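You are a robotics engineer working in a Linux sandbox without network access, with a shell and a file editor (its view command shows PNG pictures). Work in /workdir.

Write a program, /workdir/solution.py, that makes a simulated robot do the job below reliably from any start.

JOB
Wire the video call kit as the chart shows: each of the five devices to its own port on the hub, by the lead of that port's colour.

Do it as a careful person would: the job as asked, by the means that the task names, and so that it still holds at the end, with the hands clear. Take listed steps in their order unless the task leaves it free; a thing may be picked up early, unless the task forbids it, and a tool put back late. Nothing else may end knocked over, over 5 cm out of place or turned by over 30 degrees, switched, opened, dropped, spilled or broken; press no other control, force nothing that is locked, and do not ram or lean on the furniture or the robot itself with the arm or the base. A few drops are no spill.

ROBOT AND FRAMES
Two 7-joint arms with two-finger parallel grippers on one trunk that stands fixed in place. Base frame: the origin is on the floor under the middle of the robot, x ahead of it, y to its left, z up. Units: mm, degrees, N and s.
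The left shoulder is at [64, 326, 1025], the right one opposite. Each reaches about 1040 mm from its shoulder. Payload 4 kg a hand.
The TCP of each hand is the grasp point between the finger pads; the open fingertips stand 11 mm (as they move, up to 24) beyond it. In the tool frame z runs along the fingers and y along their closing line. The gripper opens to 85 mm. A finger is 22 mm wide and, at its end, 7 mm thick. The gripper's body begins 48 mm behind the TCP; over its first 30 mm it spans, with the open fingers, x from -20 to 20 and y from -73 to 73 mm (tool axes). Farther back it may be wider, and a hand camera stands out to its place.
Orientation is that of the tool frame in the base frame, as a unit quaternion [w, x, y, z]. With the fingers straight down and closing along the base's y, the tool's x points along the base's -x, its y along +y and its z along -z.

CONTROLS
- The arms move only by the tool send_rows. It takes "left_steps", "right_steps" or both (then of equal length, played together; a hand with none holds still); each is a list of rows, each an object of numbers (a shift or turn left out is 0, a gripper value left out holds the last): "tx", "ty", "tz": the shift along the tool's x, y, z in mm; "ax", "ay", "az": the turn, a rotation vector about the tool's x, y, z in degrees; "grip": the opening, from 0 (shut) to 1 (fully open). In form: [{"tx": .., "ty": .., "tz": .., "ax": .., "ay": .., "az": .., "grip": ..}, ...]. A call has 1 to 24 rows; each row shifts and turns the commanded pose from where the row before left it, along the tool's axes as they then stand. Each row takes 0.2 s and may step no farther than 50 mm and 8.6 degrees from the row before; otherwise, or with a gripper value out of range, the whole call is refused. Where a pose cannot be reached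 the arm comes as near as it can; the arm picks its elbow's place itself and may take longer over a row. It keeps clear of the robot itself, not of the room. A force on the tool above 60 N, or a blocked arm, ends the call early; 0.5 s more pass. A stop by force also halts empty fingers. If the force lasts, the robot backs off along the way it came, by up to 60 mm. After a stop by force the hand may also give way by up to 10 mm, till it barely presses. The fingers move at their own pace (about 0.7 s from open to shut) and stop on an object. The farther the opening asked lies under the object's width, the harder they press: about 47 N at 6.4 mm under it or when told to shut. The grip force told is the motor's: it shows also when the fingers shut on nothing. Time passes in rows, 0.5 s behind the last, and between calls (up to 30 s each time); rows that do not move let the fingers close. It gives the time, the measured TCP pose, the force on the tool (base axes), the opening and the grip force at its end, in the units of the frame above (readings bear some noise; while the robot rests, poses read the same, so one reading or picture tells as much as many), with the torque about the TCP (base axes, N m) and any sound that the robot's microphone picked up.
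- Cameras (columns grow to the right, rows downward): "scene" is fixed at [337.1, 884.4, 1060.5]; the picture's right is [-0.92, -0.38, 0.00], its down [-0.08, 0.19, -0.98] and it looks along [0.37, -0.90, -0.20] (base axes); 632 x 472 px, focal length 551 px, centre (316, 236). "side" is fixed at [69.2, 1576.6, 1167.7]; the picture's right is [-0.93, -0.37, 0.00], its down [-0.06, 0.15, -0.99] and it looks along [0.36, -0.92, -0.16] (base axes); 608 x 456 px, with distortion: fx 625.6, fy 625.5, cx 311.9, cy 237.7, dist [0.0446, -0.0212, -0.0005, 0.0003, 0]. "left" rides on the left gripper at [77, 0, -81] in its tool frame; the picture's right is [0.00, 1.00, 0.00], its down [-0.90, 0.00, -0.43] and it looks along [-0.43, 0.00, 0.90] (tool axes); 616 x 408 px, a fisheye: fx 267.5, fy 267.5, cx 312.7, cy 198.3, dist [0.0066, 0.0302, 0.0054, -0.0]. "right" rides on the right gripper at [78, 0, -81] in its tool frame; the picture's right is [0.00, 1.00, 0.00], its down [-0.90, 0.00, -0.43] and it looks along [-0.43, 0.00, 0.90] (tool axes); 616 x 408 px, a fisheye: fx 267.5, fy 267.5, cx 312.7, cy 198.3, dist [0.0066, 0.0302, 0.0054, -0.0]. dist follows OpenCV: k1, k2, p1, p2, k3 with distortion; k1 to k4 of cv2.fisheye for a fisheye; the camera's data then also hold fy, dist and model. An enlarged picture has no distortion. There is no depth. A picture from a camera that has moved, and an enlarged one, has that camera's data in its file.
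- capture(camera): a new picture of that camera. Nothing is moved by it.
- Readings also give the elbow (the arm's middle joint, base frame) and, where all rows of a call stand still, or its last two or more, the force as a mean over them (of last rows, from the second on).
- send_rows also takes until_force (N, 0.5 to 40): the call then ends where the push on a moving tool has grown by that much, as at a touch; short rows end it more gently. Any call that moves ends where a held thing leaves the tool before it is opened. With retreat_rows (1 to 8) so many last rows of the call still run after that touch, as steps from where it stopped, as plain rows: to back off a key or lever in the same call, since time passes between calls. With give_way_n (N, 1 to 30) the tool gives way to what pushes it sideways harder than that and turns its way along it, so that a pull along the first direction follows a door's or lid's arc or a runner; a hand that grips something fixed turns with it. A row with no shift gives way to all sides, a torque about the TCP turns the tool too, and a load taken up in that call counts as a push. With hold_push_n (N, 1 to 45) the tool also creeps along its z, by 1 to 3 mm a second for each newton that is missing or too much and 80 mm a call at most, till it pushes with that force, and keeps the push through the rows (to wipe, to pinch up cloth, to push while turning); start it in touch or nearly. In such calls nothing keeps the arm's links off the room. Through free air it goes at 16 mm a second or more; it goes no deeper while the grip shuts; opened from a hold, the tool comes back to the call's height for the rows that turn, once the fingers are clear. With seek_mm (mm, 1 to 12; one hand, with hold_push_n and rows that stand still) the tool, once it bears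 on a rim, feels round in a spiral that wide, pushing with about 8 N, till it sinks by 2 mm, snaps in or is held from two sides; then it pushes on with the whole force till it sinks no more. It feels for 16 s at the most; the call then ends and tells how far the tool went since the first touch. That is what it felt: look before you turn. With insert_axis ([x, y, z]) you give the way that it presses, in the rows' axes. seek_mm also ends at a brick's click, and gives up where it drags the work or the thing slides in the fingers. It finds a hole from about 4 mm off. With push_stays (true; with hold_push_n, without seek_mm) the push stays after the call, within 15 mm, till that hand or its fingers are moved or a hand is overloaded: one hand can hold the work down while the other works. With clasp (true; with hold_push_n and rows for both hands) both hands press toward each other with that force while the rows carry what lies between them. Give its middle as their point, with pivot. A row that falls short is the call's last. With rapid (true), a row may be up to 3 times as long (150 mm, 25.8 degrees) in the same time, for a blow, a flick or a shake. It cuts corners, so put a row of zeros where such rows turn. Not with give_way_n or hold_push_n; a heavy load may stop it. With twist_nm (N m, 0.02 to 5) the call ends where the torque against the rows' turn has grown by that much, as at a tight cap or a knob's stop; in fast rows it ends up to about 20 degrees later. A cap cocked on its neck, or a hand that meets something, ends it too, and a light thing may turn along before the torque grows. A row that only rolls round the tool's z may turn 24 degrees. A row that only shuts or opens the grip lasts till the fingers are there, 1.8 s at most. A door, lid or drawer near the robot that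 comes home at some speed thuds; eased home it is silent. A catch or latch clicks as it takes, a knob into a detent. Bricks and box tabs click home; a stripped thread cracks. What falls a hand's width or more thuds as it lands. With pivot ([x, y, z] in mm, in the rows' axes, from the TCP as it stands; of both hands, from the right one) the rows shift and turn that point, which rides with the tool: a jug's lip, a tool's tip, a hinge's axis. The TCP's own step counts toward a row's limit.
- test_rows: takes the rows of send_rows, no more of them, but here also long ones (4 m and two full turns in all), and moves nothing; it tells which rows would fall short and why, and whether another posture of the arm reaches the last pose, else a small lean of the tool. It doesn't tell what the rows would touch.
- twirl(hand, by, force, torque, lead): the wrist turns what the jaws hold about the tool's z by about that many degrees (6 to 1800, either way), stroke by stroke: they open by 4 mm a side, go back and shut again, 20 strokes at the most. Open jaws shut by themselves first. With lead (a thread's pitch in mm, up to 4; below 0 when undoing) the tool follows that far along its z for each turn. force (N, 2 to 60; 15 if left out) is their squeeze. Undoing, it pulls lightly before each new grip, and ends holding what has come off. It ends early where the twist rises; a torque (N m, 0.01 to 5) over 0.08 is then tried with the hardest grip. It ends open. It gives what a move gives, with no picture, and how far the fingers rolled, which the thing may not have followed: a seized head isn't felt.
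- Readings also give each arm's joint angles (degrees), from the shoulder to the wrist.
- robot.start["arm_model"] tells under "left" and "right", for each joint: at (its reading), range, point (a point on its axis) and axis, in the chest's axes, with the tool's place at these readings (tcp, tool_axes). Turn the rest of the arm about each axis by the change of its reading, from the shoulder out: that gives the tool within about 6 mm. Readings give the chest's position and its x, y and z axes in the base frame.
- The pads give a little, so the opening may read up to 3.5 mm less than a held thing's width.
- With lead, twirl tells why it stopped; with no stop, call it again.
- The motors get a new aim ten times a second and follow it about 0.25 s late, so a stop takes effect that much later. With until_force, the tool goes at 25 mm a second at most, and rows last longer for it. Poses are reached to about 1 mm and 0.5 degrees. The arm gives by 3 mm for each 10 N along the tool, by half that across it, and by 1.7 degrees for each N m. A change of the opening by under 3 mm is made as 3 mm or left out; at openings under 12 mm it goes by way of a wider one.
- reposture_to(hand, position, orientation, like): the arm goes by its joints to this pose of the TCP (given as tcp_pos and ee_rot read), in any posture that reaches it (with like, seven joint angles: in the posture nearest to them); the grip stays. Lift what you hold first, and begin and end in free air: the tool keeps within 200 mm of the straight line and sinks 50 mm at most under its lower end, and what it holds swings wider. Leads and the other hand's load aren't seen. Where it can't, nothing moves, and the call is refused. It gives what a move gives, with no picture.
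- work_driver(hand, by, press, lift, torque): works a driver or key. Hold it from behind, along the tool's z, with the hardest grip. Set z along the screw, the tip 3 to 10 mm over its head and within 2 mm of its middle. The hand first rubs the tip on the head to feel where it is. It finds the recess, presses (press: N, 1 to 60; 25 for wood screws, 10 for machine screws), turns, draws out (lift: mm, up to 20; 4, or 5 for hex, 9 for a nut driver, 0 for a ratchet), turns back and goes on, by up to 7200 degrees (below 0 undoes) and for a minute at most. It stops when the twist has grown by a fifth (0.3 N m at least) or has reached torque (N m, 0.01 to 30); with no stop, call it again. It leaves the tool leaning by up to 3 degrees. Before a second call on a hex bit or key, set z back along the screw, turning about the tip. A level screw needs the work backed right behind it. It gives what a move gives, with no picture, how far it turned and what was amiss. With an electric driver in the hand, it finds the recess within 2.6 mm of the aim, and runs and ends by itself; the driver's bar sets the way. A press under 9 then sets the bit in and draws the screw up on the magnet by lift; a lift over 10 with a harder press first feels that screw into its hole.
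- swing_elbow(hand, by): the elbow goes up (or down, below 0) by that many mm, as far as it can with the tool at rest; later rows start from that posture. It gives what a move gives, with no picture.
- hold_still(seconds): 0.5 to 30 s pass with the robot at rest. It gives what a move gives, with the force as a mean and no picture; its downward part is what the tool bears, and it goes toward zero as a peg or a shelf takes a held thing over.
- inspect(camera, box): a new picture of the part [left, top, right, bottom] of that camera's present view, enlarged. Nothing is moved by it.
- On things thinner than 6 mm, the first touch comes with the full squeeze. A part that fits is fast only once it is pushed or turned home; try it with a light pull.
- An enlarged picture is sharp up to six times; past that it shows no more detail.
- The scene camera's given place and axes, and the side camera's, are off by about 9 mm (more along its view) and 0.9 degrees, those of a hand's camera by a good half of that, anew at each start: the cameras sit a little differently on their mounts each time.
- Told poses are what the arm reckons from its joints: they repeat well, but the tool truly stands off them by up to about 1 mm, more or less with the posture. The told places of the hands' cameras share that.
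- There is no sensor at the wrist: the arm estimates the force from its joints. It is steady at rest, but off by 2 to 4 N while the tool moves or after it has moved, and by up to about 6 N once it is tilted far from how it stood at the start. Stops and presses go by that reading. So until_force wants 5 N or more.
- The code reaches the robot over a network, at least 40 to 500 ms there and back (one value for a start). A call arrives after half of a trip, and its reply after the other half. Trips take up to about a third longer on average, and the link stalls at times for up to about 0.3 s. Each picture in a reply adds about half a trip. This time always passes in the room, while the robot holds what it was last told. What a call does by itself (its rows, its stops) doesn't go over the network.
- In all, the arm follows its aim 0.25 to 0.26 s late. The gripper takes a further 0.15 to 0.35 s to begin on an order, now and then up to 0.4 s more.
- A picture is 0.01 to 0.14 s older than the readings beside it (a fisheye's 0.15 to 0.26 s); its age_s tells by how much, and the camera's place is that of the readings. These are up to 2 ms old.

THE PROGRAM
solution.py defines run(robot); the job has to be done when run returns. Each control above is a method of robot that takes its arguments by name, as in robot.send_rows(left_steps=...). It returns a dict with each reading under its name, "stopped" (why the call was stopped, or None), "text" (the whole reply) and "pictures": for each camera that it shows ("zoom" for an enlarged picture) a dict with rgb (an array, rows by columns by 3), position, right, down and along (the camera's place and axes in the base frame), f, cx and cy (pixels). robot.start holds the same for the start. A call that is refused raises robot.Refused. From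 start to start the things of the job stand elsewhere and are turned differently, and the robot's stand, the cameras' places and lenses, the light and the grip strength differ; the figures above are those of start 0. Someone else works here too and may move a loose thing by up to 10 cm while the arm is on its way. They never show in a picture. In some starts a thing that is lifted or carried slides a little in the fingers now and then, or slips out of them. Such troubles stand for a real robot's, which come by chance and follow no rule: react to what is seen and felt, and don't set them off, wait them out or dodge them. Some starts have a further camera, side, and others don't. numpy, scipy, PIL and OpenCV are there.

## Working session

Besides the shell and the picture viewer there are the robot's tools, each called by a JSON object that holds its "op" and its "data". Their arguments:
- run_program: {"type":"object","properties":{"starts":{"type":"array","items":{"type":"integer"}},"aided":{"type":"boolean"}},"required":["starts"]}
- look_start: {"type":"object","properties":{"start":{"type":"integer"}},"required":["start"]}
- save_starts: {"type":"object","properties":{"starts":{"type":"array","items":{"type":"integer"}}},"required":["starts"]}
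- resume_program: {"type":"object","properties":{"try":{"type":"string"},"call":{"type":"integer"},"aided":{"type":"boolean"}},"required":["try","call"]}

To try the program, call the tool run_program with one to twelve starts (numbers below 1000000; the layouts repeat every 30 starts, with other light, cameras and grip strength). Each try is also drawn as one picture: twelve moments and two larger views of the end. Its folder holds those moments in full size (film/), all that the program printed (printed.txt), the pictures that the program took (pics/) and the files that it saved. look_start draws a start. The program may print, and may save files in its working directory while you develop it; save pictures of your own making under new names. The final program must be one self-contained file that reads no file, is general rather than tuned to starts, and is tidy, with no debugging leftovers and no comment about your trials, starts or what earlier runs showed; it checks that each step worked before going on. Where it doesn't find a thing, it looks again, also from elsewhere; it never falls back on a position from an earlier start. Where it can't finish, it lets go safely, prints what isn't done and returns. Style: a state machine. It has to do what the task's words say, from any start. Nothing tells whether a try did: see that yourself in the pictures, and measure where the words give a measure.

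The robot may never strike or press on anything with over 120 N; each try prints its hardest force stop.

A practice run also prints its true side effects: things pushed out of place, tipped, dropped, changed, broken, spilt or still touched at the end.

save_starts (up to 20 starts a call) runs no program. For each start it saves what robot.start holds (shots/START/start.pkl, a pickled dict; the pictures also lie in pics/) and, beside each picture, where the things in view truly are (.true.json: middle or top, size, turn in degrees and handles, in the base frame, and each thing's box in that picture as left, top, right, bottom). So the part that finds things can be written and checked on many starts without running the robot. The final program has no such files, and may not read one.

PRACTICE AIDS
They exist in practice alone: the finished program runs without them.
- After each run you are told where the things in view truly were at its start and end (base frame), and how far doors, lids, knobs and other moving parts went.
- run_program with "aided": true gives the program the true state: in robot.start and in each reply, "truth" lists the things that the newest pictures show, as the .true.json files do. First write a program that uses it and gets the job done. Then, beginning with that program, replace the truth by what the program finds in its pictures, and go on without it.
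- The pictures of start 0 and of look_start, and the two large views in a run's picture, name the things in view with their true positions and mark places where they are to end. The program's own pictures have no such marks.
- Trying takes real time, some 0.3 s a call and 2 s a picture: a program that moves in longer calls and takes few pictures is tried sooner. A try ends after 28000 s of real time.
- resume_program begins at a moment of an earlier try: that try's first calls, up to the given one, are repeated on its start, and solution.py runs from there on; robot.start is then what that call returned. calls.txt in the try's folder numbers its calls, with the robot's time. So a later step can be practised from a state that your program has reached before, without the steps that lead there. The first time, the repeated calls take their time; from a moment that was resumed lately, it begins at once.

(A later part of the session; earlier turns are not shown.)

```bash
cd /workdir && cat src/p5_job.py
```

```text
# ---------------------------------------------------------------- the job

class State(Enum):
    FIND_KIT = auto()
    CALIBRATE = auto()
    SURVEY = auto()
    CHOOSE = auto()
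    LOOK = auto()
    GRASP = auto()
    CARRY = auto()
    AIM = auto()
    ENTER = auto()
    PRESS = auto()
    BACK_OFF = auto()
    RELEASE = auto()
    SET_DOWN = auto()
    LET_GO = auto()
    FINISH = auto()
    DONE = auto()


TRAVEL_HEIGHT = 1040.0
MOST_MOVES = 60
GIVE = 0.4       # by which the hand yields, unseen by its readings, at a light touch
SEARCH = [(0, 0), (0, 0), (2.5, 4), (-2.5, -4), (0, 7), (0, -7)]   # mm higher and degrees of roll


class Job:
    """Each state is a method that does one step, checks it, and returns the next state."""

    def __init__(self, robot):
        self.arms = [Arm(robot, name, robot.start) for name in ("left", "right")]
        self.sightings, self.kit, self.bare = [], None, {}
        self.scene, self.plan, self.barred = None, None, []
        self.held, self.hole = None, None
        self.moves, self.tries, self.searches, self.failures = 0, 0, 0, Counter()

    def run(self):
        state = State.FIND_KIT
        while state is not State.DONE:
            log("==", state.name); tag(state.name)  #DEV
            state = getattr(self, state.name.lower())()

    # ---- getting about

    def rise(self, arm):
        position, axes = arm.aim
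        if position[2] < TRAVEL_HEIGHT - 60:
            clear = position - 90 * axes[:, 2]
            arm.move((clear, axes), (np.array([min(clear[0], 600), clear[1], TRAVEL_HEIGHT]), axes))

    def park(self, arm):
        position = np.array([450.0, 480 * arm.side, TRAVEL_HEIGHT])
        if np.linalg.norm(arm.aim[0] - position) > 20:
            self.rise(arm)
            arm.jump(position, tool_axes(0, 15), arm.side < 0) or arm.jump(position, tool_axes(0, 15))

    def take_turn(self, arm):
        """Only one arm is over the table at a time."""
        self.park(next(other for other in self.arms if other is not arm))

    def look_at(self, arm, points):
        """A picture of these points, with its colours told apart."""
        view = arm.look(points)
        return view and paint(view, self.bare[arm])

    # ---- the kit

    def sight(self, arm, target, half, axes, distance, pitch=0.0):
        self.take_turn(arm)
        if arm.jump(arm.facing(target, axes, distance, pitch), axes, arm.side < 0):
            told = arm.zoom(target + grid([0], [-half, 0, half], [-45, 45]))
            self.sightings += find_frames(arm, told, target) if told else []

    def find_kit(self):
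        """Look along the table for the ten ports, and again from elsewhere while one is missing."""
        self.park(self.arms[1])
        passes = [(700, 30, 0), (700, 45, 120), (780, 15, 0), (620, 30, 120), (780, 45, 60)]
        for x, tilt, offset in passes:
            for y in np.arange(640, -600, -220) - offset:
                target = self.kit.spot(0, y, PORT_HEIGHT) if self.kit else np.array([x, y, 780.0])
                self.sight(self.arms[int(y < 60)], target, 150, tool_axes(0, tilt), 350)
            if len(self.sightings) > 3:
                self.kit = Kit(self.arms, self.sightings)
                if self.kit.complete:
                    return State.CALIBRATE
        self.kit = None
        return State.FINISH

    def calibrate(self):
        """See the hub from many sides, and the fingers, to learn how each camera sits."""
        ys = np.array([port.place[1] for port in self.kit.ports])
        pads = []
        for arm in self.arms[::-1]:
            hub = self.kit.spot(0, np.median(ys) + 20 * arm.side, PORT_HEIGHT)
            for yaw, tilt, lean, distance, pitch in ((0, 30, 0, 520, 0), (0, 10, -30, 280, 0),
                                                     (-40, 30, 0, 280, 0), (40, 30, 0, 280, 0),
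                                                     (0, 15, 20, 280, 0), (0, 20, 0, 210, 15)):
                axes = tool_axes(yaw, tilt, lean * arm.side)
                self.sight(arm, hub, min(115, 0.35 * distance), axes, distance, pitch)
            self.rise(arm)
            arm.grip(FULL_OPENING)
            if arm.jump(self.kit.spot(150, hub[1] + 300 * arm.side, 260), tool_axes(), arm.side < 0):
                position, axes = arm.pose
                pads.append((arm, arm.pose, arm.opening,
                             arm.zoom(position + grid([11], [-58, 58], [-40, 35]) @ axes.T)))
            arm.grip(40)
        Kit(self.arms, self.sightings)
        self.kit = Kit(self.arms, self.sightings, [mark for pad in pads for mark in find_pads(*pad)])
        dump("kit", dict(ports=[(p.colour, p.place) for p in self.kit.ports], axes=self.kit.axes))  #DEV
        return State.SURVEY if self.kit.complete else State.FINISH

    # ---- choosing

    def survey(self):
        """Picture the table from above and find the loose plugs."""
        kit, views = self.kit, []
        first, last = kit.ports[0].place[1], kit.ports[-1].place[1]
        stops = list(enumerate(np.linspace(first + 15, last + 60, 4)))
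        if np.linalg.norm(self.arms[0].aim[0][:2] - [450, 480]) > 20:
            stops.reverse()
        for number, y in stops:
            arm, axes = self.arms[number < 2], tool_axes(0, 5)
            self.take_turn(arm)
            self.rise(arm)
            eye = kit.spot(195 - 70 * ((number + self.searches) % 2), y + 25 * (self.searches % 3), 360)
            if not arm.jump(eye - arm.camera(np.zeros(3), axes).position, axes):
                continue
            for side in (-1, 1):
                view = arm.look(np.array([kit.spot(gap, y + side * way)
                                          for gap, way in product((-15, 125, 265), (-15, 290))]))
                bare = table_colour(view, kit.spot(0, y) + grid(np.arange(-210, -15, 7), np.arange(-300, 300, 7), [0]))
                if bare is not None:
                    self.bare[arm] = bare
                if arm in self.bare:
                    views.append(paint(view, self.bare[arm]))
        low, high = kit.spot(260, first - 200)[:2], kit.spot(0, last + 260)[:2]
        plugs = []
        for colour in COLOURS:
            seated = [kit.seat(port) for port in kit.pair(colour) if port.wired]
            if len(seated) < 2:
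                found = find_plugs(views, colour, low, high, kit.table, seated)
                plugs += [plug for plug in found if kit.gap(plug.position) > 0][:2 - len(seated)]
        for plug in plugs: log("plug", plug.colour, plug.shape.kind, plug.position, "yaw %.0f pitch %.0f score %.2f" % (plug.yaw, plug.pitch, plug.score))  #DEV
        dump("scene", dict(plugs=[(tuple(p.shape), p.position, p.axes, p.score) for p in plugs], wired=[p.wired for p in kit.ports]))  #DEV
        self.scene, self.barred = Scene(kit, views, plugs), []
        return State.CHOOSE

    def choose(self):
        if all(port.wired for port in self.kit.ports) or self.moves >= MOST_MOVES:
            return State.FINISH
        if max(arm.readings["time"] for arm in self.arms) > 2600: return State.FINISH  #DEV
        options = Planner(self.scene, self.arms, self.barred).plans(self.failures)
        for p in options[:4]: log("plan", p.kind, p.arm.name[0], p.plug.colour, p.plug.shape.kind, p.plug.position[:2].round(), "->", p.port and round(p.port.place[1]), [np.round(a[:2]) if np.ndim(a) else round(a) for a in p.route.args if isinstance(a, (np.ndarray, int, float))], "grip %.1f" % p.grip.cost, "cost %.1f" % p.cost)  #DEV
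        if not options:
            self.searches += 1
            return State.SURVEY if self.searches < 3 else State.FINISH
        self.plan = options[0]
        self.moves += 1
        return State.LOOK

    def give_up(self):
        """Count this move as failed, so that the planner turns to others in time."""
        self.failures[self.plan.plug.colour, self.plan.kind] += 1
        return State.SURVEY

    # ---- taking a plug

    def look(self):
        """Look closely at the chosen plug from two places, and plan the grip anew."""
        _, _, arm, flipped, plug, grip, route, _ = self.plan
        self.take_turn(arm)
        self.rise(arm)
        above = grip.position - 110 * grip.axes[:, 2]
        across = grip.axes[:, 1] * -np.sign(grip.axes[:, 1] @ self.kit.inward)
        aside = above + 45 * Z + 110 * across
        if not arm.jump(aside + 100 * Z, grip.axes, flipped):
            self.barred.append(plug.position)
            return State.CHOOSE
        views = []
        for position in (aside, above):
            arm.move((position, grip.axes), opening=grip.opening)
            views.append(self.look_at(arm, plug.position + grid([-55, 55], [-55, 55], [0])))
        seen = self.close_look(plug, views) if all(views) else None
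        if seen is None:
            return self.give_up()
        if seen.shape != plug.shape:
            self.scene.plugs[self.scene.plugs.index(plug)] = seen
            return State.CHOOSE
        way = first_reachable(arm, Scene(self.kit, views, self.scene.plugs).grips(seen), route, [flipped])
        if way is None or way[0].cost > BLOCKED + 15 * self.failures[plug.colour, "pull"] + 30 * self.searches:
            log("barred", way and way[0].cost)  #DEV
            self.barred.append(plug.position)
            return State.CHOOSE
        self.plan = self.plan._replace(plug=seen, grip=way[0])
        log("grip", way[0].opening, way[0].held.position, "tilt %.0f lean %.0f" % tuple(np.degrees(np.arcsin(way[0].held.axes[2, :2]))), "cost %.1f" % way[0].cost)  #DEV
        return State.GRASP

    def close_look(self, plug, views):
        """The plug or piece of cord as these close pictures show it; None if it isn't there."""
        if plug.shape.kind == "cord":
            seen = cord_at(views, plug.colour, plug.position)
            return seen and seen.nudged(np.array([0, 0, 0, 0, 0, 180 * (seen.axes[:, 0] @ plug.axes[:, 0] < 0)]))
        fits = [Plug(shape, plug.position, plug.axes).fit(views, (10, 10, 6, 10, 10, 20))
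                for shape in lying(plug.colour)]
        seen = max(fits, key=likelihood)
        log("close", seen.shape.kind, seen.position, "yaw %.1f pitch %.1f roll %.1f" % (seen.yaw, seen.pitch, np.degrees(np.arcsin(seen.axes[2, 1]))), [np.round(f.scores, 2).tolist() for f in fits])  #DEV
        if seen.score < 0.5:
            return None
        level = self.kit.table + seen.shape.height / 2
        if abs(seen.position[2] - level) < 2.2 and abs(seen.pitch) < 5:
            flat = Plug(seen.shape, np.array([*seen.position[:2], level]), turn(seen.yaw * Z))
            flat = flat.fit(views, (3, 3, 0.05, 0.2, 0.1, 5), (2, 1.5))
            return flat if flat.score > seen.score - 0.15 else seen
        return seen

    def grasp(self):
        """Feel down to the table, shut the fingers, and check by width and by sight."""
        arm, plug, grip = self.plan.arm, self.plan.plug, self.plan.grip
        down = grip.axes[:, 2]
        arm.move((grip.position - 70 * down, grip.axes), opening=grip.opening)
        arm.move((grip.position - 22 * down, grip.axes), step=15)
        on_table = lowest_tip(grip.position, grip.axes, grip.opening) < self.kit.table + 0.5
        touched = not arm.move((grip.position + 7 * on_table * down, grip.axes), step=2.5, until_force=6)
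        short = (grip.position - arm.pose[0]) @ down
        log("touch", touched, "short %.1f" % short)  #DEV
        if short < 6:
            felt = lowest_tip(*arm.pose, grip.opening) - self.kit.table
            if touched and abs(felt) < 2.2 and abs(plug.pitch) < 0.5:
                plug = Plug(plug.shape, plug.position + felt * Z, plug.axes)
            arm.move((arm.aim[0] - touched * down, grip.axes))
            width = arm.grip(0)
            self.held = squared(plug.held(*arm.pose))
            if self.check_grip(width):
                self.tries = 0
                return State.CARRY
            arm.grip(grip.opening)
        arm.shift(-60 * down, step=15)
        return self.give_up()

    def check_grip(self, width):
        held = self.held
        log("width", width)  #DEV
        if held.shape.kind == "cord":
            return 0.5 < width < CORD + 1.5
        shape = min(lying(held.colour), key=lambda shape: abs(width - shape.width))
        if not -1.5 < width - shape.width < 1.8:
            return False
        self.held = Plug(shape, held.position + (shape.height - held.shape.height) / 2 * held.axes[:, 2], held.axes)
        seen, _ = self.see_held((5, 3, 0.2, 4, 0.3, 3))
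        self.held = seen or self.held
        return seen is not None

    def see_held(self, spread):
        """The plug as seen between the fingers (None if it isn't there), and the picture."""
        arm = self.plan.arm
        position, axes = arm.pose
        expected = self.held.carried(position, axes)
        view = self.look_at(arm, expected.at(grid([-32, 36 + standoff(self.held)], [-20, 20], [-8, 8])))
        view.blind = [view.silhouette(position + grid([-11, 11], side * (arm.opening / 2 + np.array([-0.5, 7])),
                                                      [-14, TIP]) @ axes.T) for side in (-1, 1)]
        seen = expected.fit([view], spread, (3, 2, 1.5, 1.5))
        slid = expected.fit([view], (6, 3, 4, 6, 15, 4))
        for name, p in (("held", seen), ("wide", slid)): log(name, p.colour, np.round(np.r_[(p.position - expected.position) @ expected.axes, turn_between(expected.axes, p.axes)], 1).tolist(), "tip", ((p.tip - expected.tip) @ expected.axes).round(1), "score %.2f" % p.score, "w", arm.opening)  #DEV
        dump("held", dict(shape=tuple(seen.shape), position=expected.position, axes=expected.axes))  #DEV
        if slid.score > seen.score + 0.1:
            seen = slid
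        return seen.held(position, axes) if seen.score > 0.5 else None, view

    def holding(self):
        return self.plan.arm.opening > max(self.held.shape.width - 3.5, 0.5)

    def carry(self):
        """Follow the route up to its last leg; the first is guarded, as a cord may catch."""
        plan, arm = self.plan, self.plan.arm
        if self.held.shape != plan.plug.shape:
            return State.SET_DOWN
        for number, leg in enumerate(plan.route(plan.grip._replace(held=self.held))[:-1]):
            arrived = arm.move(*leg, step=14, **({} if number else {"until_force": 16}))
            if not self.holding():
                log("LOST")  #DEV
                arm.grip(40)
                return self.give_up()
            if not arrived or not arm.arrived():
                log("STOPPED", arm.readings["stopped"])  #DEV
                return State.SET_DOWN
        return State.AIM if plan.port else State.LET_GO

    # ---- plugging in

    def nose_at(self, point, rotation=(0, 0, 0)):
        """The tool's pose with the held plug's tip at this point, turned about it from straight."""
        position, axes = before(self.kit, point, self.held, 0)
        swing = turn(self.kit.axes @ rotation)
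        return point + swing @ (position - point), swing @ axes

    def tip(self):
        return self.held.carried(*self.plan.arm.pose).tip

    def depth(self):
        return -self.kit.gap(self.tip())

    def aim(self):
        """Find the plug and the hole in one picture; a touch beside the hole tells the tip's distance."""
        arm, port, inward = self.plan.arm, self.plan.port, self.kit.inward
        arm.move(self.nose_at(port.place - standoff(self.held) * inward), step=10)
        pose = arm.pose
        seen, view = self.see_held((3, 3, 1, 4, 2, 3))
        if seen is None:
            return State.SET_DOWN
        hole = find_hole(view, port)
        self.held, self.hole = seen, port.place if hole is None else hole
        beside = self.hole + 7 * self.kit.axes[:, 1]
        arm.move(self.nose_at(beside - 12 * inward), step=10)
        arm.move(self.nose_at(beside + 24 * inward), step=1.5, until_force=7)
        short = self.depth() - GIVE
        arm.shift(-8 * inward, step=4)
        seen = self.held.carried(*pose)
        ray = seen.tip - view.position
        moved = Plug(seen.shape, seen.position - short * ray / (ray @ inward), seen.axes)
        gauged = moved.fit([view], (0.1, 1, 3, 3, 4, 2), (2, 1.5, 1.5), (BODY / 2 + seen.shape.nose) * X)
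        log("gauge", port.colour, "short %.1f" % short, "hole", None if hole is None else np.round(hole - port.place, 2).tolist(), "tip", (gauged.tip - seen.tip).round(1), "turn", turn_between(seen.axes, gauged.axes).round(1), "score %.2f" % gauged.score)  #DEV
        dump("gauged", dict(shape=tuple(seen.shape), position=gauged.position, axes=gauged.axes))  #DEV
        if abs(short) > 10:
            return State.BACK_OFF
        self.held = gauged.held(*pose)
        return State.ENTER

    def enter(self):
        """Touch the hole lightly; the nose has found it if it gets deeper than the face."""
        arm, inward = self.plan.arm, self.kit.inward
        higher, roll = SEARCH[self.tries]
        self.held = self.held.nudged(np.array([0, 0, 0, roll, 0, 0]))
        arm.settle(self.nose_at(self.hole + higher * Z - 4 * inward), step=5)
        arm.heard("snap")
        arm.shift((self.held.shape.nose + 12) * inward, step=1.5, until_force=8)
        log("ENTER", self.held.colour, self.tries, "depth %.1f" % self.depth(), "off", np.round(self.tip() - self.hole, 1)[1:], arm.force)  #DEV
        return State.PRESS if self.depth() > GIVE + 0.6 else State.BACK_OFF

    def press(self):
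        """Push harder and harder till the plug snaps home, rocking it and keeping it straight."""
        arm, inward = self.plan.arm, self.kit.inward
        point, straighten, idle = self.tip(), np.zeros(3), arm.force @ inward + 2.5
        for number in range(14):
            if arm.heard("snap"):
                return State.RELEASE
            push = idle - arm.force @ inward
            if push > 48 or self.depth() > self.held.shape.nose + 12 or not self.holding():
                break
            point = point + (5 if push < 38 else 2.5) * inward
            rocking = [np.array([5, 0, 0]), np.array([0, 4, 0]), np.array([4, 0, 3])][number % 3] * (number > 0)
            arm.move(*(self.nose_at(point, straighten + share * rocking) for share in (1, 1, -1, -1, 0, 0)), step=8)
            askew = self.kit.axes.T @ arm.pose[1] @ turn_between(arm.pose[1], self.nose_at(point)[1])
            straighten = np.clip(straighten + askew, -6, 6)
            log("PRESS", self.held.colour, number, "depth %.1f" % self.depth(), "off", np.round(self.tip() - self.hole, 1)[1:], "askew", askew, arm.force, arm.sounds)  #DEV
        return State.BACK_OFF

    def back_off(self):
        """Ease the push, at which a plug may still snap home; else draw it out and try again."""
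        arm = self.plan.arm
        arm.move(self.nose_at(self.tip() - 2 * self.kit.inward), step=4)
        if arm.heard("snap"):
            return State.RELEASE
        arm.shift(-(max(self.depth(), 0) + 8) * self.kit.inward, step=4)
        if not self.holding():
            return self.give_up()
        self.tries += 1
        return State.AIM if self.tries < len(SEARCH) else State.SET_DOWN

    def release(self):
        """Let go, draw back, and see that the plug sits against the face."""
        arm, port = self.plan.arm, self.plan.port
        arm.move(self.nose_at(self.tip() - 2 * self.kit.inward), step=4)
        arm.grip(self.held.shape.width + 9)
        arm.shift(-60 * arm.aim[1][:, 2], step=12)
        seat = self.kit.seat(port)
        view = self.look_at(arm, seat.at(grid([-35, 25], [-25, 25], [-12, 12])))
        view.blind = [view.silhouette(port.place + CORNERS @ self.kit.axes.T)]
        seen = seat.fit([view], (5, 2, 0.1, 0.3, 0.2, 0.3))
        log("SEAT", port.colour, np.round(seen.position - seat.position, 2).tolist(), "score %.2f" % seen.score)  #DEV
        port.wired = seen.score > 0.4
        self.searches = 0
        for kind in ("wire", "move", "pull"):
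            del self.failures[port.colour, kind]
        return State.SURVEY

    # ---- putting down

    def set_down(self):
        """Take the held plug to a clear spot instead of where it was to go."""
        plan, arm = self.plan, self.plan.arm
        if not self.holding():
            return self.give_up()
        position, axes = arm.aim
        here = Grip(position + (60 if position[2] > self.kit.table + 100 else 0) * axes[:, 2], axes, 0, self.held, 0)
        now = Plug(self.held.shape, self.held.carried(position, axes).position, plan.plug.axes)
        free = [port for port in self.kit.pair(now.colour) if not port.wired]
        routes = Planner(self.scene, self.arms, []).layings(now, self.held, free, self.failures[now.colour, "move"])
        for _, route in routes:
            if first_reachable(arm, [here], route, [arm.flipped]):
                log("lay", route.args)  #DEV
                arm.move(*route(here)[0], step=14, until_force=25)
                break
        return State.LET_GO

    def let_go(self):
        """Feel down till the table bears the plug, open, and draw back."""
        arm = self.plan.arm
        height = self.held.carried(*arm.pose).position[2] - self.kit.table
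        arm.shift(-(height + 4) * Z, step=3, until_force=6)
        arm.shift(Z)
        arm.grip(self.held.shape.width + 10)
        arm.shift(-60 * arm.aim[1][:, 2], step=12)
        return self.give_up()

    def finish(self):
        for arm in self.arms:
            self.park(arm)
        if self.kit is None:
            print("Not done: the ten ports were not found, so nothing is wired.")
        for colour in COLOURS if self.kit else ():
            missing = sum(not port.wired for port in self.kit.pair(colour))
            if missing:
                print(f"Not done: {missing} of the {colour} lead's plugs are not in their ports.")
        return State.DONE


def run(robot):
    Job(robot).run()
```

```bash
cd /workdir && cat src/p4_plan.py
```

```text
# ---------------------------------------------------------------- grips and clear spots

Grip = namedtuple("Grip", "position axes opening held cost")
BLOCKED = 30.0      # the cost from which on a grip is likely to catch another cord
ARCH = 150.0        # how far a wired cord bows out beyond its plugs


def in_gripper(points, opening, margin):
    """Which of these points of the tool frame lie within the outline of the hand and its camera."""
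    x, y, z = points.T
    depths = [-200, -100, -80, -64, -40, -17, 11, TIP]
    half = opening / 2
    thick = np.interp(z, depths, [45, 45, 38, 20, 20, 19, 14, 11])
    wide = np.interp(z, depths, [45, 50, 62, 62 + half / 3, half + 42, half + 30, half + 14, half + 7.5])
    hand = (np.abs(x) < thick + margin) & (np.abs(y) < wide + margin) & (z < TIP)
    return hand | ((x > 0) & (x < 102 + margin) & (np.abs(y) < 25 + margin) & (z < -56 + margin))


def lowest_tip(position, axes, opening):
    return (position + grid([-11, 11], [-1, 1], [TIP]) * [1, opening / 2 + 7.5, 1] @ axes.T)[:, 2].min()


def squared(held):
    """The held plug as the closing pads leave it: midway between them and in line with them."""
    nose = unit(held.axes[:, 0] * [1, 0, 1])
    swing = Rotation.from_rotvec(np.cross(held.axes[:, 0], nose)).as_matrix()
    return Plug(held.shape, held.position * [1, 0, 1], swing @ held.axes)


class Scene:
    """The kit and the loose plugs, with the pictures that show the cords."""

    def __init__(self, kit, views, plugs):
        self.kit, self.views, self.plugs = kit, views, plugs

    def fronts(self, place):
        """Points on the kit's fronts, and on the plugs in them, near this place."""
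        kit = self.kit
        ys = np.arange(kit.ports[0].place[1] - 75, kit.ports[-1].place[1] + 60, 8)
        feet = np.array([kit.spot(0, y) for y in ys if abs(y - place[1]) < 220]).reshape(-1, 3)
        points = [feet + height * Z for height in np.arange(6, KIT_HEIGHT, 6)] + [feet - 7 * kit.inward]
        return np.concatenate(points + [self.body(kit.seat(port)) for port in kit.ports if port.wired])

    @staticmethod
    def body(plug):
        size = [1, plug.shape.width, plug.shape.height]
        return plug.at(grid(np.arange(-20, 21, 5), [-0.5, 0.5], [-0.3, 0.5]) * size)

    def cords(self, plug):
        """Points on other leads near this plug: those that lie on the table, and raised ones."""
        views = [view for view in self.views if view.sees(plug.position)]
        colours = [colour for colour in COLOURS if colour != plug.colour]
        nose = plug.at(grid([BODY / 2 - 1, BODY / 2 + plug.shape.nose + 2], [-8, 8], [-6, 6]))

        def on_leads(points):
            found = covered(views, points, [colour for colour in colours if colour != "white"])
            pale = np.flatnonzero(covered(views, points, ["white"])) if "white" in colours else []
            if len(pale):    # bare metal looks much like the white lead
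                found[pale] |= ~np.any([v.within(v.silhouette(nose), points[pale]) for v in views], 0)
            return found

        level = self.kit.table + CORD / 2
        around = grid(np.arange(-30, 21, 2), np.arange(-40, 41, 2), [0]) @ turn(plug.yaw * Z).T
        low = around + [*plug.position[:2], level]
        high = np.concatenate([low + height * Z for height in range(6, 50, 6)])
        high = high[on_leads(high)]
        if len(high):
            eye = views[0].position
            high = high[~on_leads(eye + (high - eye) * ((level - eye[2]) / (high[:, 2:] - eye[2])))]
        return low[on_leads(low)], high

    def grips(self, plug):
        """The ways to take a plug or cord by its sides without striking anything, the best first."""
        shape = plug.shape
        solids = np.concatenate([self.fronts(plug.position)] + [
            self.body(other) for other in self.plugs if np.linalg.norm(other.position - plug.position) > 10])
        solids = solids[np.linalg.norm(solids - plug.position, axis=1) < 190]
        low, high = self.cords(plug)
        floor = max(self.kit.table, plug.position[2] - shape.height / 2 - 3)
        grips = []
        for cost, axes, back, opening in stances(plug):
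            position = plug.at(-back * X) - TIP * axes[:, 2]
            position += axes[:, 2] * (floor - lowest_tip(position, axes, opening)) / axes[2, 2]
            if in_gripper((solids - position) @ axes, opening, 2.5).any():
                continue
            x, y, _ = np.abs((low - position) @ axes).T
            pinched = (x < 13) & (y < opening / 2 - 1) & (y > shape.width / 2 + 1)
            trodden = (x < 13) & (y < opening / 2 + 9)
            cost += 2 * pinched.sum() + (2 if shape.kind == "cord" else 0.15) * trodden.sum()
            raised = (high - position) @ axes
            raised = np.abs(raised[in_gripper(raised, opening, 1)])
            cost += 0.1 * len(raised) + 2 * (raised[:, 1] < opening / 2).sum()
            grips.append(Grip(position, axes, opening, squared(plug.held(position, axes)), cost))
        return sorted(grips, key=lambda grip: grip.cost)

    def clutter(self, spot, colour):
        """The share of the table round this spot that isn't seen bare, this lead apart."""
        points = spot + grid(np.arange(-40, 41, 4), np.arange(-52, 53, 4), [0])
        seen = np.array([view.sees(points, 2) for view in self.views])
        bare = np.array([sum(view.sample(view.maps[name], points[None])[0] for name in ("table", colour))
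                         for view in self.views]) > 0.5
        near = np.exp(-0.5 * (np.linalg.norm(points - spot, axis=1) / 30) ** 2)
        return 1 - float(np.average((bare & seen).sum(0) / np.maximum(seen.sum(0), 1), weights=near))

    def clear_spots(self, colour, ys, goal):
        """Spots along the middle of the free table with their costs, the best first."""
        spots = [(abs(y - goal) / 40 + abs(gap - 120) / 20, self.kit.spot(gap, y))
                 for gap, y in product((85, 105, 125, 145), ys)]
        return sorted(((cost + 100 * self.clutter(spot, colour), spot) for cost, spot in spots),
                      key=lambda entry: entry[0])

    def pinches(self, colour):
        """Pieces of this lead's cord that lie by themselves on the table."""
        kit = self.kit
        ys = np.arange(kit.ports[0].place[1] - 150, kit.ports[-1].place[1] + 200, 3)
        points = kit.spot(0, 0, CORD / 2) + grid(np.arange(-215, -10, 3), ys, [0]) @ kit.axes.T
        tried, pieces = [], []
        for point in points[covered(self.views, points, [colour])]:
            if all(np.linalg.norm(point - other) > 18 for other in tried):
                tried.append(point)
                pieces.append(cord_at(self.views, colour, point))
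        return [piece for piece in pieces if piece]

    def cover(self, colour, usable):
        """How likely this lead, once wired, leaves another with no plug free to be taken."""
        first, second = (port.place[1] for port in self.kit.pair(colour))
        arch = np.array([self.kit.spot(BODY + RELIEF + ARCH * np.sin(a),
                                       (first + second + np.cos(a) * (first - second)) / 2)
                         for a in np.linspace(0, np.pi, 40)])
        risk = 0.0
        for other in set(COLOURS) - {colour}:
            gaps = [np.linalg.norm(arch - plug.position, axis=1).min()
                    for plug in usable if plug.colour == other]
            risk += np.exp(-0.5 * (max(gaps) / 50) ** 2) if gaps else 0
        return risk


def stances(plug):
    """How the hand may stand to a plug or cord: cost, axes, how far back on it, and opening."""
    if plug.shape.kind == "cord":
        for yaw, lean in product((0, 180), (0, 7, -7)):
            yield abs(lean) / 2, tool_axes(plug.yaw + yaw, 0, lean), 0, 16
        return
    square = plug.shape.kind != "round"
    roll = np.clip(np.degrees(np.arcsin(plug.axes[2, 1])), -20, 20) * square
    for tilt, lean, back, (spare, twist) in product((15, 8, 25, 33), (0, 7, -7, 14, -14), (2, 6, 10),
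                                                    ((12, 0), (5, 0), (12, 15), (12, -15))):
        cost = ((tilt - 13) ** 2 / 35 + (back - 2) ** 2 / 12 + 3 * (spare < 12) + abs(twist) / 3
                + (lean / 7) ** 2 * (4 if square else 1))
        yield cost, tool_axes(plug.yaw + twist, tilt + plug.pitch, lean + roll), back, plug.shape.width + spare


# ---------------------------------------------------------------- routes
# A route is a list of legs, each a list of tool poses, from a grip on. The last leg ends in touch.

def placing(held, position, axes):
    """The tool's pose that puts the held thing at this pose."""
    tool = axes @ held.axes.T
    return position - tool @ held.position, tool


def before(kit, place, held, standoff):
    """The tool's pose that holds the plug straight before this place, so far off."""
    if held.shape.kind == "round":
        side = unit(np.cross(-Z, held.axes[:, 0]))
        held = Plug(held.shape, held.position, np.array([held.axes[:, 0], side, np.cross(held.axes[:, 0], side)]).T)
    return placing(held, place - (standoff + BODY / 2 + held.shape.nose) * kit.inward, kit.axes)


def standoff(held):
    """From how far off the camera sees the port's frame clear of the held plug's body."""
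    tilt = np.degrees(np.arcsin(held.axes[2, 0]))
    return max(32, 20 * np.tan(np.radians(min(tilt + 43, 77))) - held.shape.nose)


def lifted(grip):
    return grip.position - 90 * grip.axes[:, 2], grip.axes


def to_port(kit, port, landing, grip):
    """With a landing, the whole lead is lifted clear of the others and its free plug laid there."""
    position, axes = before(kit, port.place, grip.held, standoff(grip.held))
    arrival = [(position - 15 * kit.inward + 50 * Z, axes), (position, axes)]
    push = [before(kit, port.place, grip.held, -30)]
    if landing is None:
        return [[lifted(grip), *arrival], push]
    upright = kit.axes @ tool_axes(0, 70)
    touch = landing + (kit.cord(port.colour) + 50) * Z + 25 * kit.inward - upright @ grip.held.position
    top = touch + 60 * Z
    onward = unit((arrival[0][0] - touch) * [1, 1, 0])
    return [[lifted(grip), (np.array([top[0], grip.position[1], top[2]]), upright)],
            [(top, upright), (touch, upright), (touch + 110 * (onward - Z), upright), *arrival], push]


def to_spot(spot, yaw, roll, grip):
    """Lay the plug on the table; rolled over far enough, it topples onto its broad side."""
    height = grip.held.shape.height / 2 + 8 * (roll != 0)
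    position, axes = placing(grip.held, spot + height * Z, turn(yaw * Z) @ turn(roll * X))
    return [[lifted(grip), (position + 85 * Z, axes), (position + 20 * Z, axes)], [(position - 10 * Z, axes)]]


def by_cord(spot, ahead, length, grip):
    """Draw a plug to the spot by its cord, which is held so far from it; it lies that way ahead."""
    along = grip.axes @ grip.held.axes[:, 0]
    axes = turn(wrap(heading(ahead) - heading(along)) * Z) @ grip.axes
    position = spot - (length + 10) * ahead - axes @ grip.held.position
    height = min(length + 45, 110) * Z
    return [[(grip.position + height, grip.axes), (position + 60 * ahead + height, axes),
             (position + 25 * Z, axes)], [(position - 4 * Z, axes)]]


def first_reachable(arm, grips, route, wrists=None):
    """The first of these grips that the arm can carry through, with the wrist's way; or None."""
    tried = set()
    for grip in grips:
        if grip.axes.tobytes() not in tried:
            tried.add(grip.axes.tobytes())
            poses = [(grip.position, grip.axes), *sum(route(grip), [])]
            for flipped in wrists or (arm.side < 0, arm.side > 0):
                if arm.can_follow(poses, flipped):
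                    return grip, flipped
    return None


# ---------------------------------------------------------------- choosing the next move

Plan = namedtuple("Plan", "cost kind arm flipped plug grip route port")


class Planner:
    """Lists the moves that are possible: wiring a plug, or making one fit to be wired."""

    def __init__(self, scene, arms, barred):
        self.scene, self.kit, self.arms, self.barred = scene, scene.kit, arms, barred
        self.grips = {plug: [] if self.is_barred(plug) else scene.grips(plug) for plug in scene.plugs}
        self.usable = [plug for plug, grips in self.grips.items() if grips and grips[0].cost < BLOCKED]

    def is_barred(self, plug):
        return any(np.linalg.norm(plug.position - place) < 10 for place in self.barred)

    def plans(self, failures):
        found = []
        for colour in COLOURS:
            free = [port for port in self.kit.pair(colour) if not port.wired]
            lead = [plug for plug in self.scene.plugs if plug.colour == colour]
            if not free:
                continue
            plans = [plan for port in free for plan in self.wirings(lead, port)]
            if failures[colour, "wire"] > 1 or not any(plan.grip.cost < BLOCKED / 2 for plan in plans):
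                plans += [*self.moves(lead, free, failures[colour, "move"]), *self.pulls(lead, free)]
            urgency = 30 * self.scene.cover(colour, self.usable) if len(free) == 2 else -30
            found += [plan._replace(cost=plan.cost + urgency + 8 * failures[colour, plan.kind]) for plan in plans]
        return sorted(found, key=lambda plan: plan.cost)

    def best(self, kind, plug, grips, routes, port=None):
        """For each arm, the plan by the first of these routes (cost, route) that it can follow."""
        for arm in self.arms:
            for cost, route in routes:
                way = first_reachable(arm, grips, route)
                if way:
                    strain = 6 * ramp(arm.spare_reach(*route(way[0])[-1][-1]), 150, 30)
                    yield Plan(cost + way[0].cost + strain, kind, arm, way[1], plug, way[0], route, port)
                    break

    def serves(self, spot, port):
        """Whether one arm reaches both this spot and the port."""
        return any(arm.spare_reach(port.place, tool_axes(0, 25)) > 40
                   and arm.spare_reach(spot + TIP * Z, tool_axes(0, 0)) > 70 for arm in self.arms)

    def wirings(self, lead, port):
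        kit, mate = self.kit, self.kit.mate(port)
        direct, relays = partial(to_port, kit, port, None), []
        if not mate.wired:
            here, there = port.place[1], mate.place[1]
            ys = here + np.sign(there - here) * np.arange(60, kit.cord(port.colour) - 100, 25)
            relays = [(cost + 10, partial(to_port, kit, port, spot))
                      for cost, spot in self.scene.clear_spots(port.colour, ys, there) if self.serves(spot, mate)]
        for plug in lead:
            if plug.shape.kind == "on side":
                continue
            routes = [(0, direct)] if mate.wired else [
                (self.grips[other][0].cost, direct) for other in lead if self.can_stay(other, plug, port)]
            yield from self.best("wire", plug, self.grips[plug], routes + relays[:12], port)

    def can_stay(self, other, plug, port):
        """Whether the other plug can lie where it is meanwhile, and the cord ends without a loop."""
        kit, mate = self.kit, self.kit.mate(port)
        on_left = (plug.position - other.position) @ plug.axes[:, 1] > 0
        return (other is not plug and other in self.usable and on_left == (port.place[1] > mate.place[1])
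                and np.linalg.norm(other.position - port.place) < kit.cord(port.colour) - 90
                and np.linalg.norm((other.position - port.place + 50 * kit.inward)[:2]) > 60
                and any(first_reachable(arm, self.grips[other], partial(to_port, kit, mate, None))
                        for arm in self.arms))

    def better_spots(self, free, y):
        """Clear spots about y for a loose plug of this lead, toward its ports and within its cord."""
        kit, colour = self.kit, free[0].colour
        goal = np.mean([port.place[1] for port in free])
        spots = self.scene.clear_spots(colour, y + np.arange(-200, 201, 25), goal)
        if len(free) == 1:
            spots = [(cost + 15 * (not self.serves(spot, free[0])), spot) for cost, spot in spots
                     if np.linalg.norm(spot - kit.mate(free[0]).place) < kit.cord(colour) - 80]
        return sorted(spots, key=lambda entry: entry[0])

    def layings(self, plug, held, free, attempt):
        """Routes that lay this plug on a clear spot, broad side down, with their costs."""
        rolls = [0] if held.shape.kind != "on side" else [52, -52] if attempt % 2 else [-52, 52]
        routes = []
        for (cost, spot), yaw, roll in product(self.better_spots(free, plug.position[1])[:8],
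                                               range(-90, 91, 30), rolls):
            position, axes = placing(held, spot + 8 * Z, turn(yaw * Z) @ turn(roll * X))
            if not in_gripper((self.scene.fronts(spot) - position) @ axes, 35, 10).any():
                cost += abs(wrap(yaw - plug.yaw)) / 15 + 10 * (roll != rolls[0])
                routes.append((cost, partial(to_spot, spot, yaw, roll)))
        return sorted(routes, key=lambda entry: entry[0])[:20]

    def moves(self, lead, free, attempt):
        for plug in lead:
            if plug in self.usable:
                grips = self.grips[plug][:30]
                routes = self.layings(plug, grips[0].held, free, attempt)
                yield from self.best("move", plug, grips, [(cost + 25, route) for cost, route in routes])

    def pulls(self, lead, free):
        """Ways to draw a plug that can't be taken, or wasn't found, into the open by its cord."""
        kit, colour = self.kit, free[0].colour
        anchor = kit.mate(free[0]).place if len(free) == 1 else None
        pieces = []
        for piece in self.scene.pinches(colour):
            if lead:
                way = min((plug.position - piece.position for plug in lead), key=np.linalg.norm)
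            elif anchor is not None:
                way = piece.position - anchor
                way = unit(way) * max(kit.cord(colour) - np.linalg.norm(way), 60)
            else:
                way = 100 * piece.axes[:, 0]
            if np.linalg.norm(way) > 40 and not self.is_barred(piece):
                pieces.append((np.linalg.norm(way), piece, np.sign(way @ piece.axes[:, 0])))
        count = 0
        for length, piece, sense in sorted(pieces, key=lambda entry: entry[0]):
            piece = piece.nudged(np.array([0, 0, 0, 0, 0, 180 * (sense < 0)]))
            grips = [grip for grip in self.scene.grips(piece) if grip.cost < BLOCKED / 2]
            if not grips:
                continue
            routes = []
            for cost, spot in self.better_spots(free, piece.position[1])[:8]:
                side = piece.axes[1, 0] if anchor is None else spot[1] - anchor[1]
                ahead = np.sign(side) * kit.axes[:, 1]
                routes.append((cost + 25 + length / 15, partial(by_cord, spot, ahead, length)))
            yield from self.best("pull", piece, grips, routes)
            count += 1
            if count == 3:
                return
```

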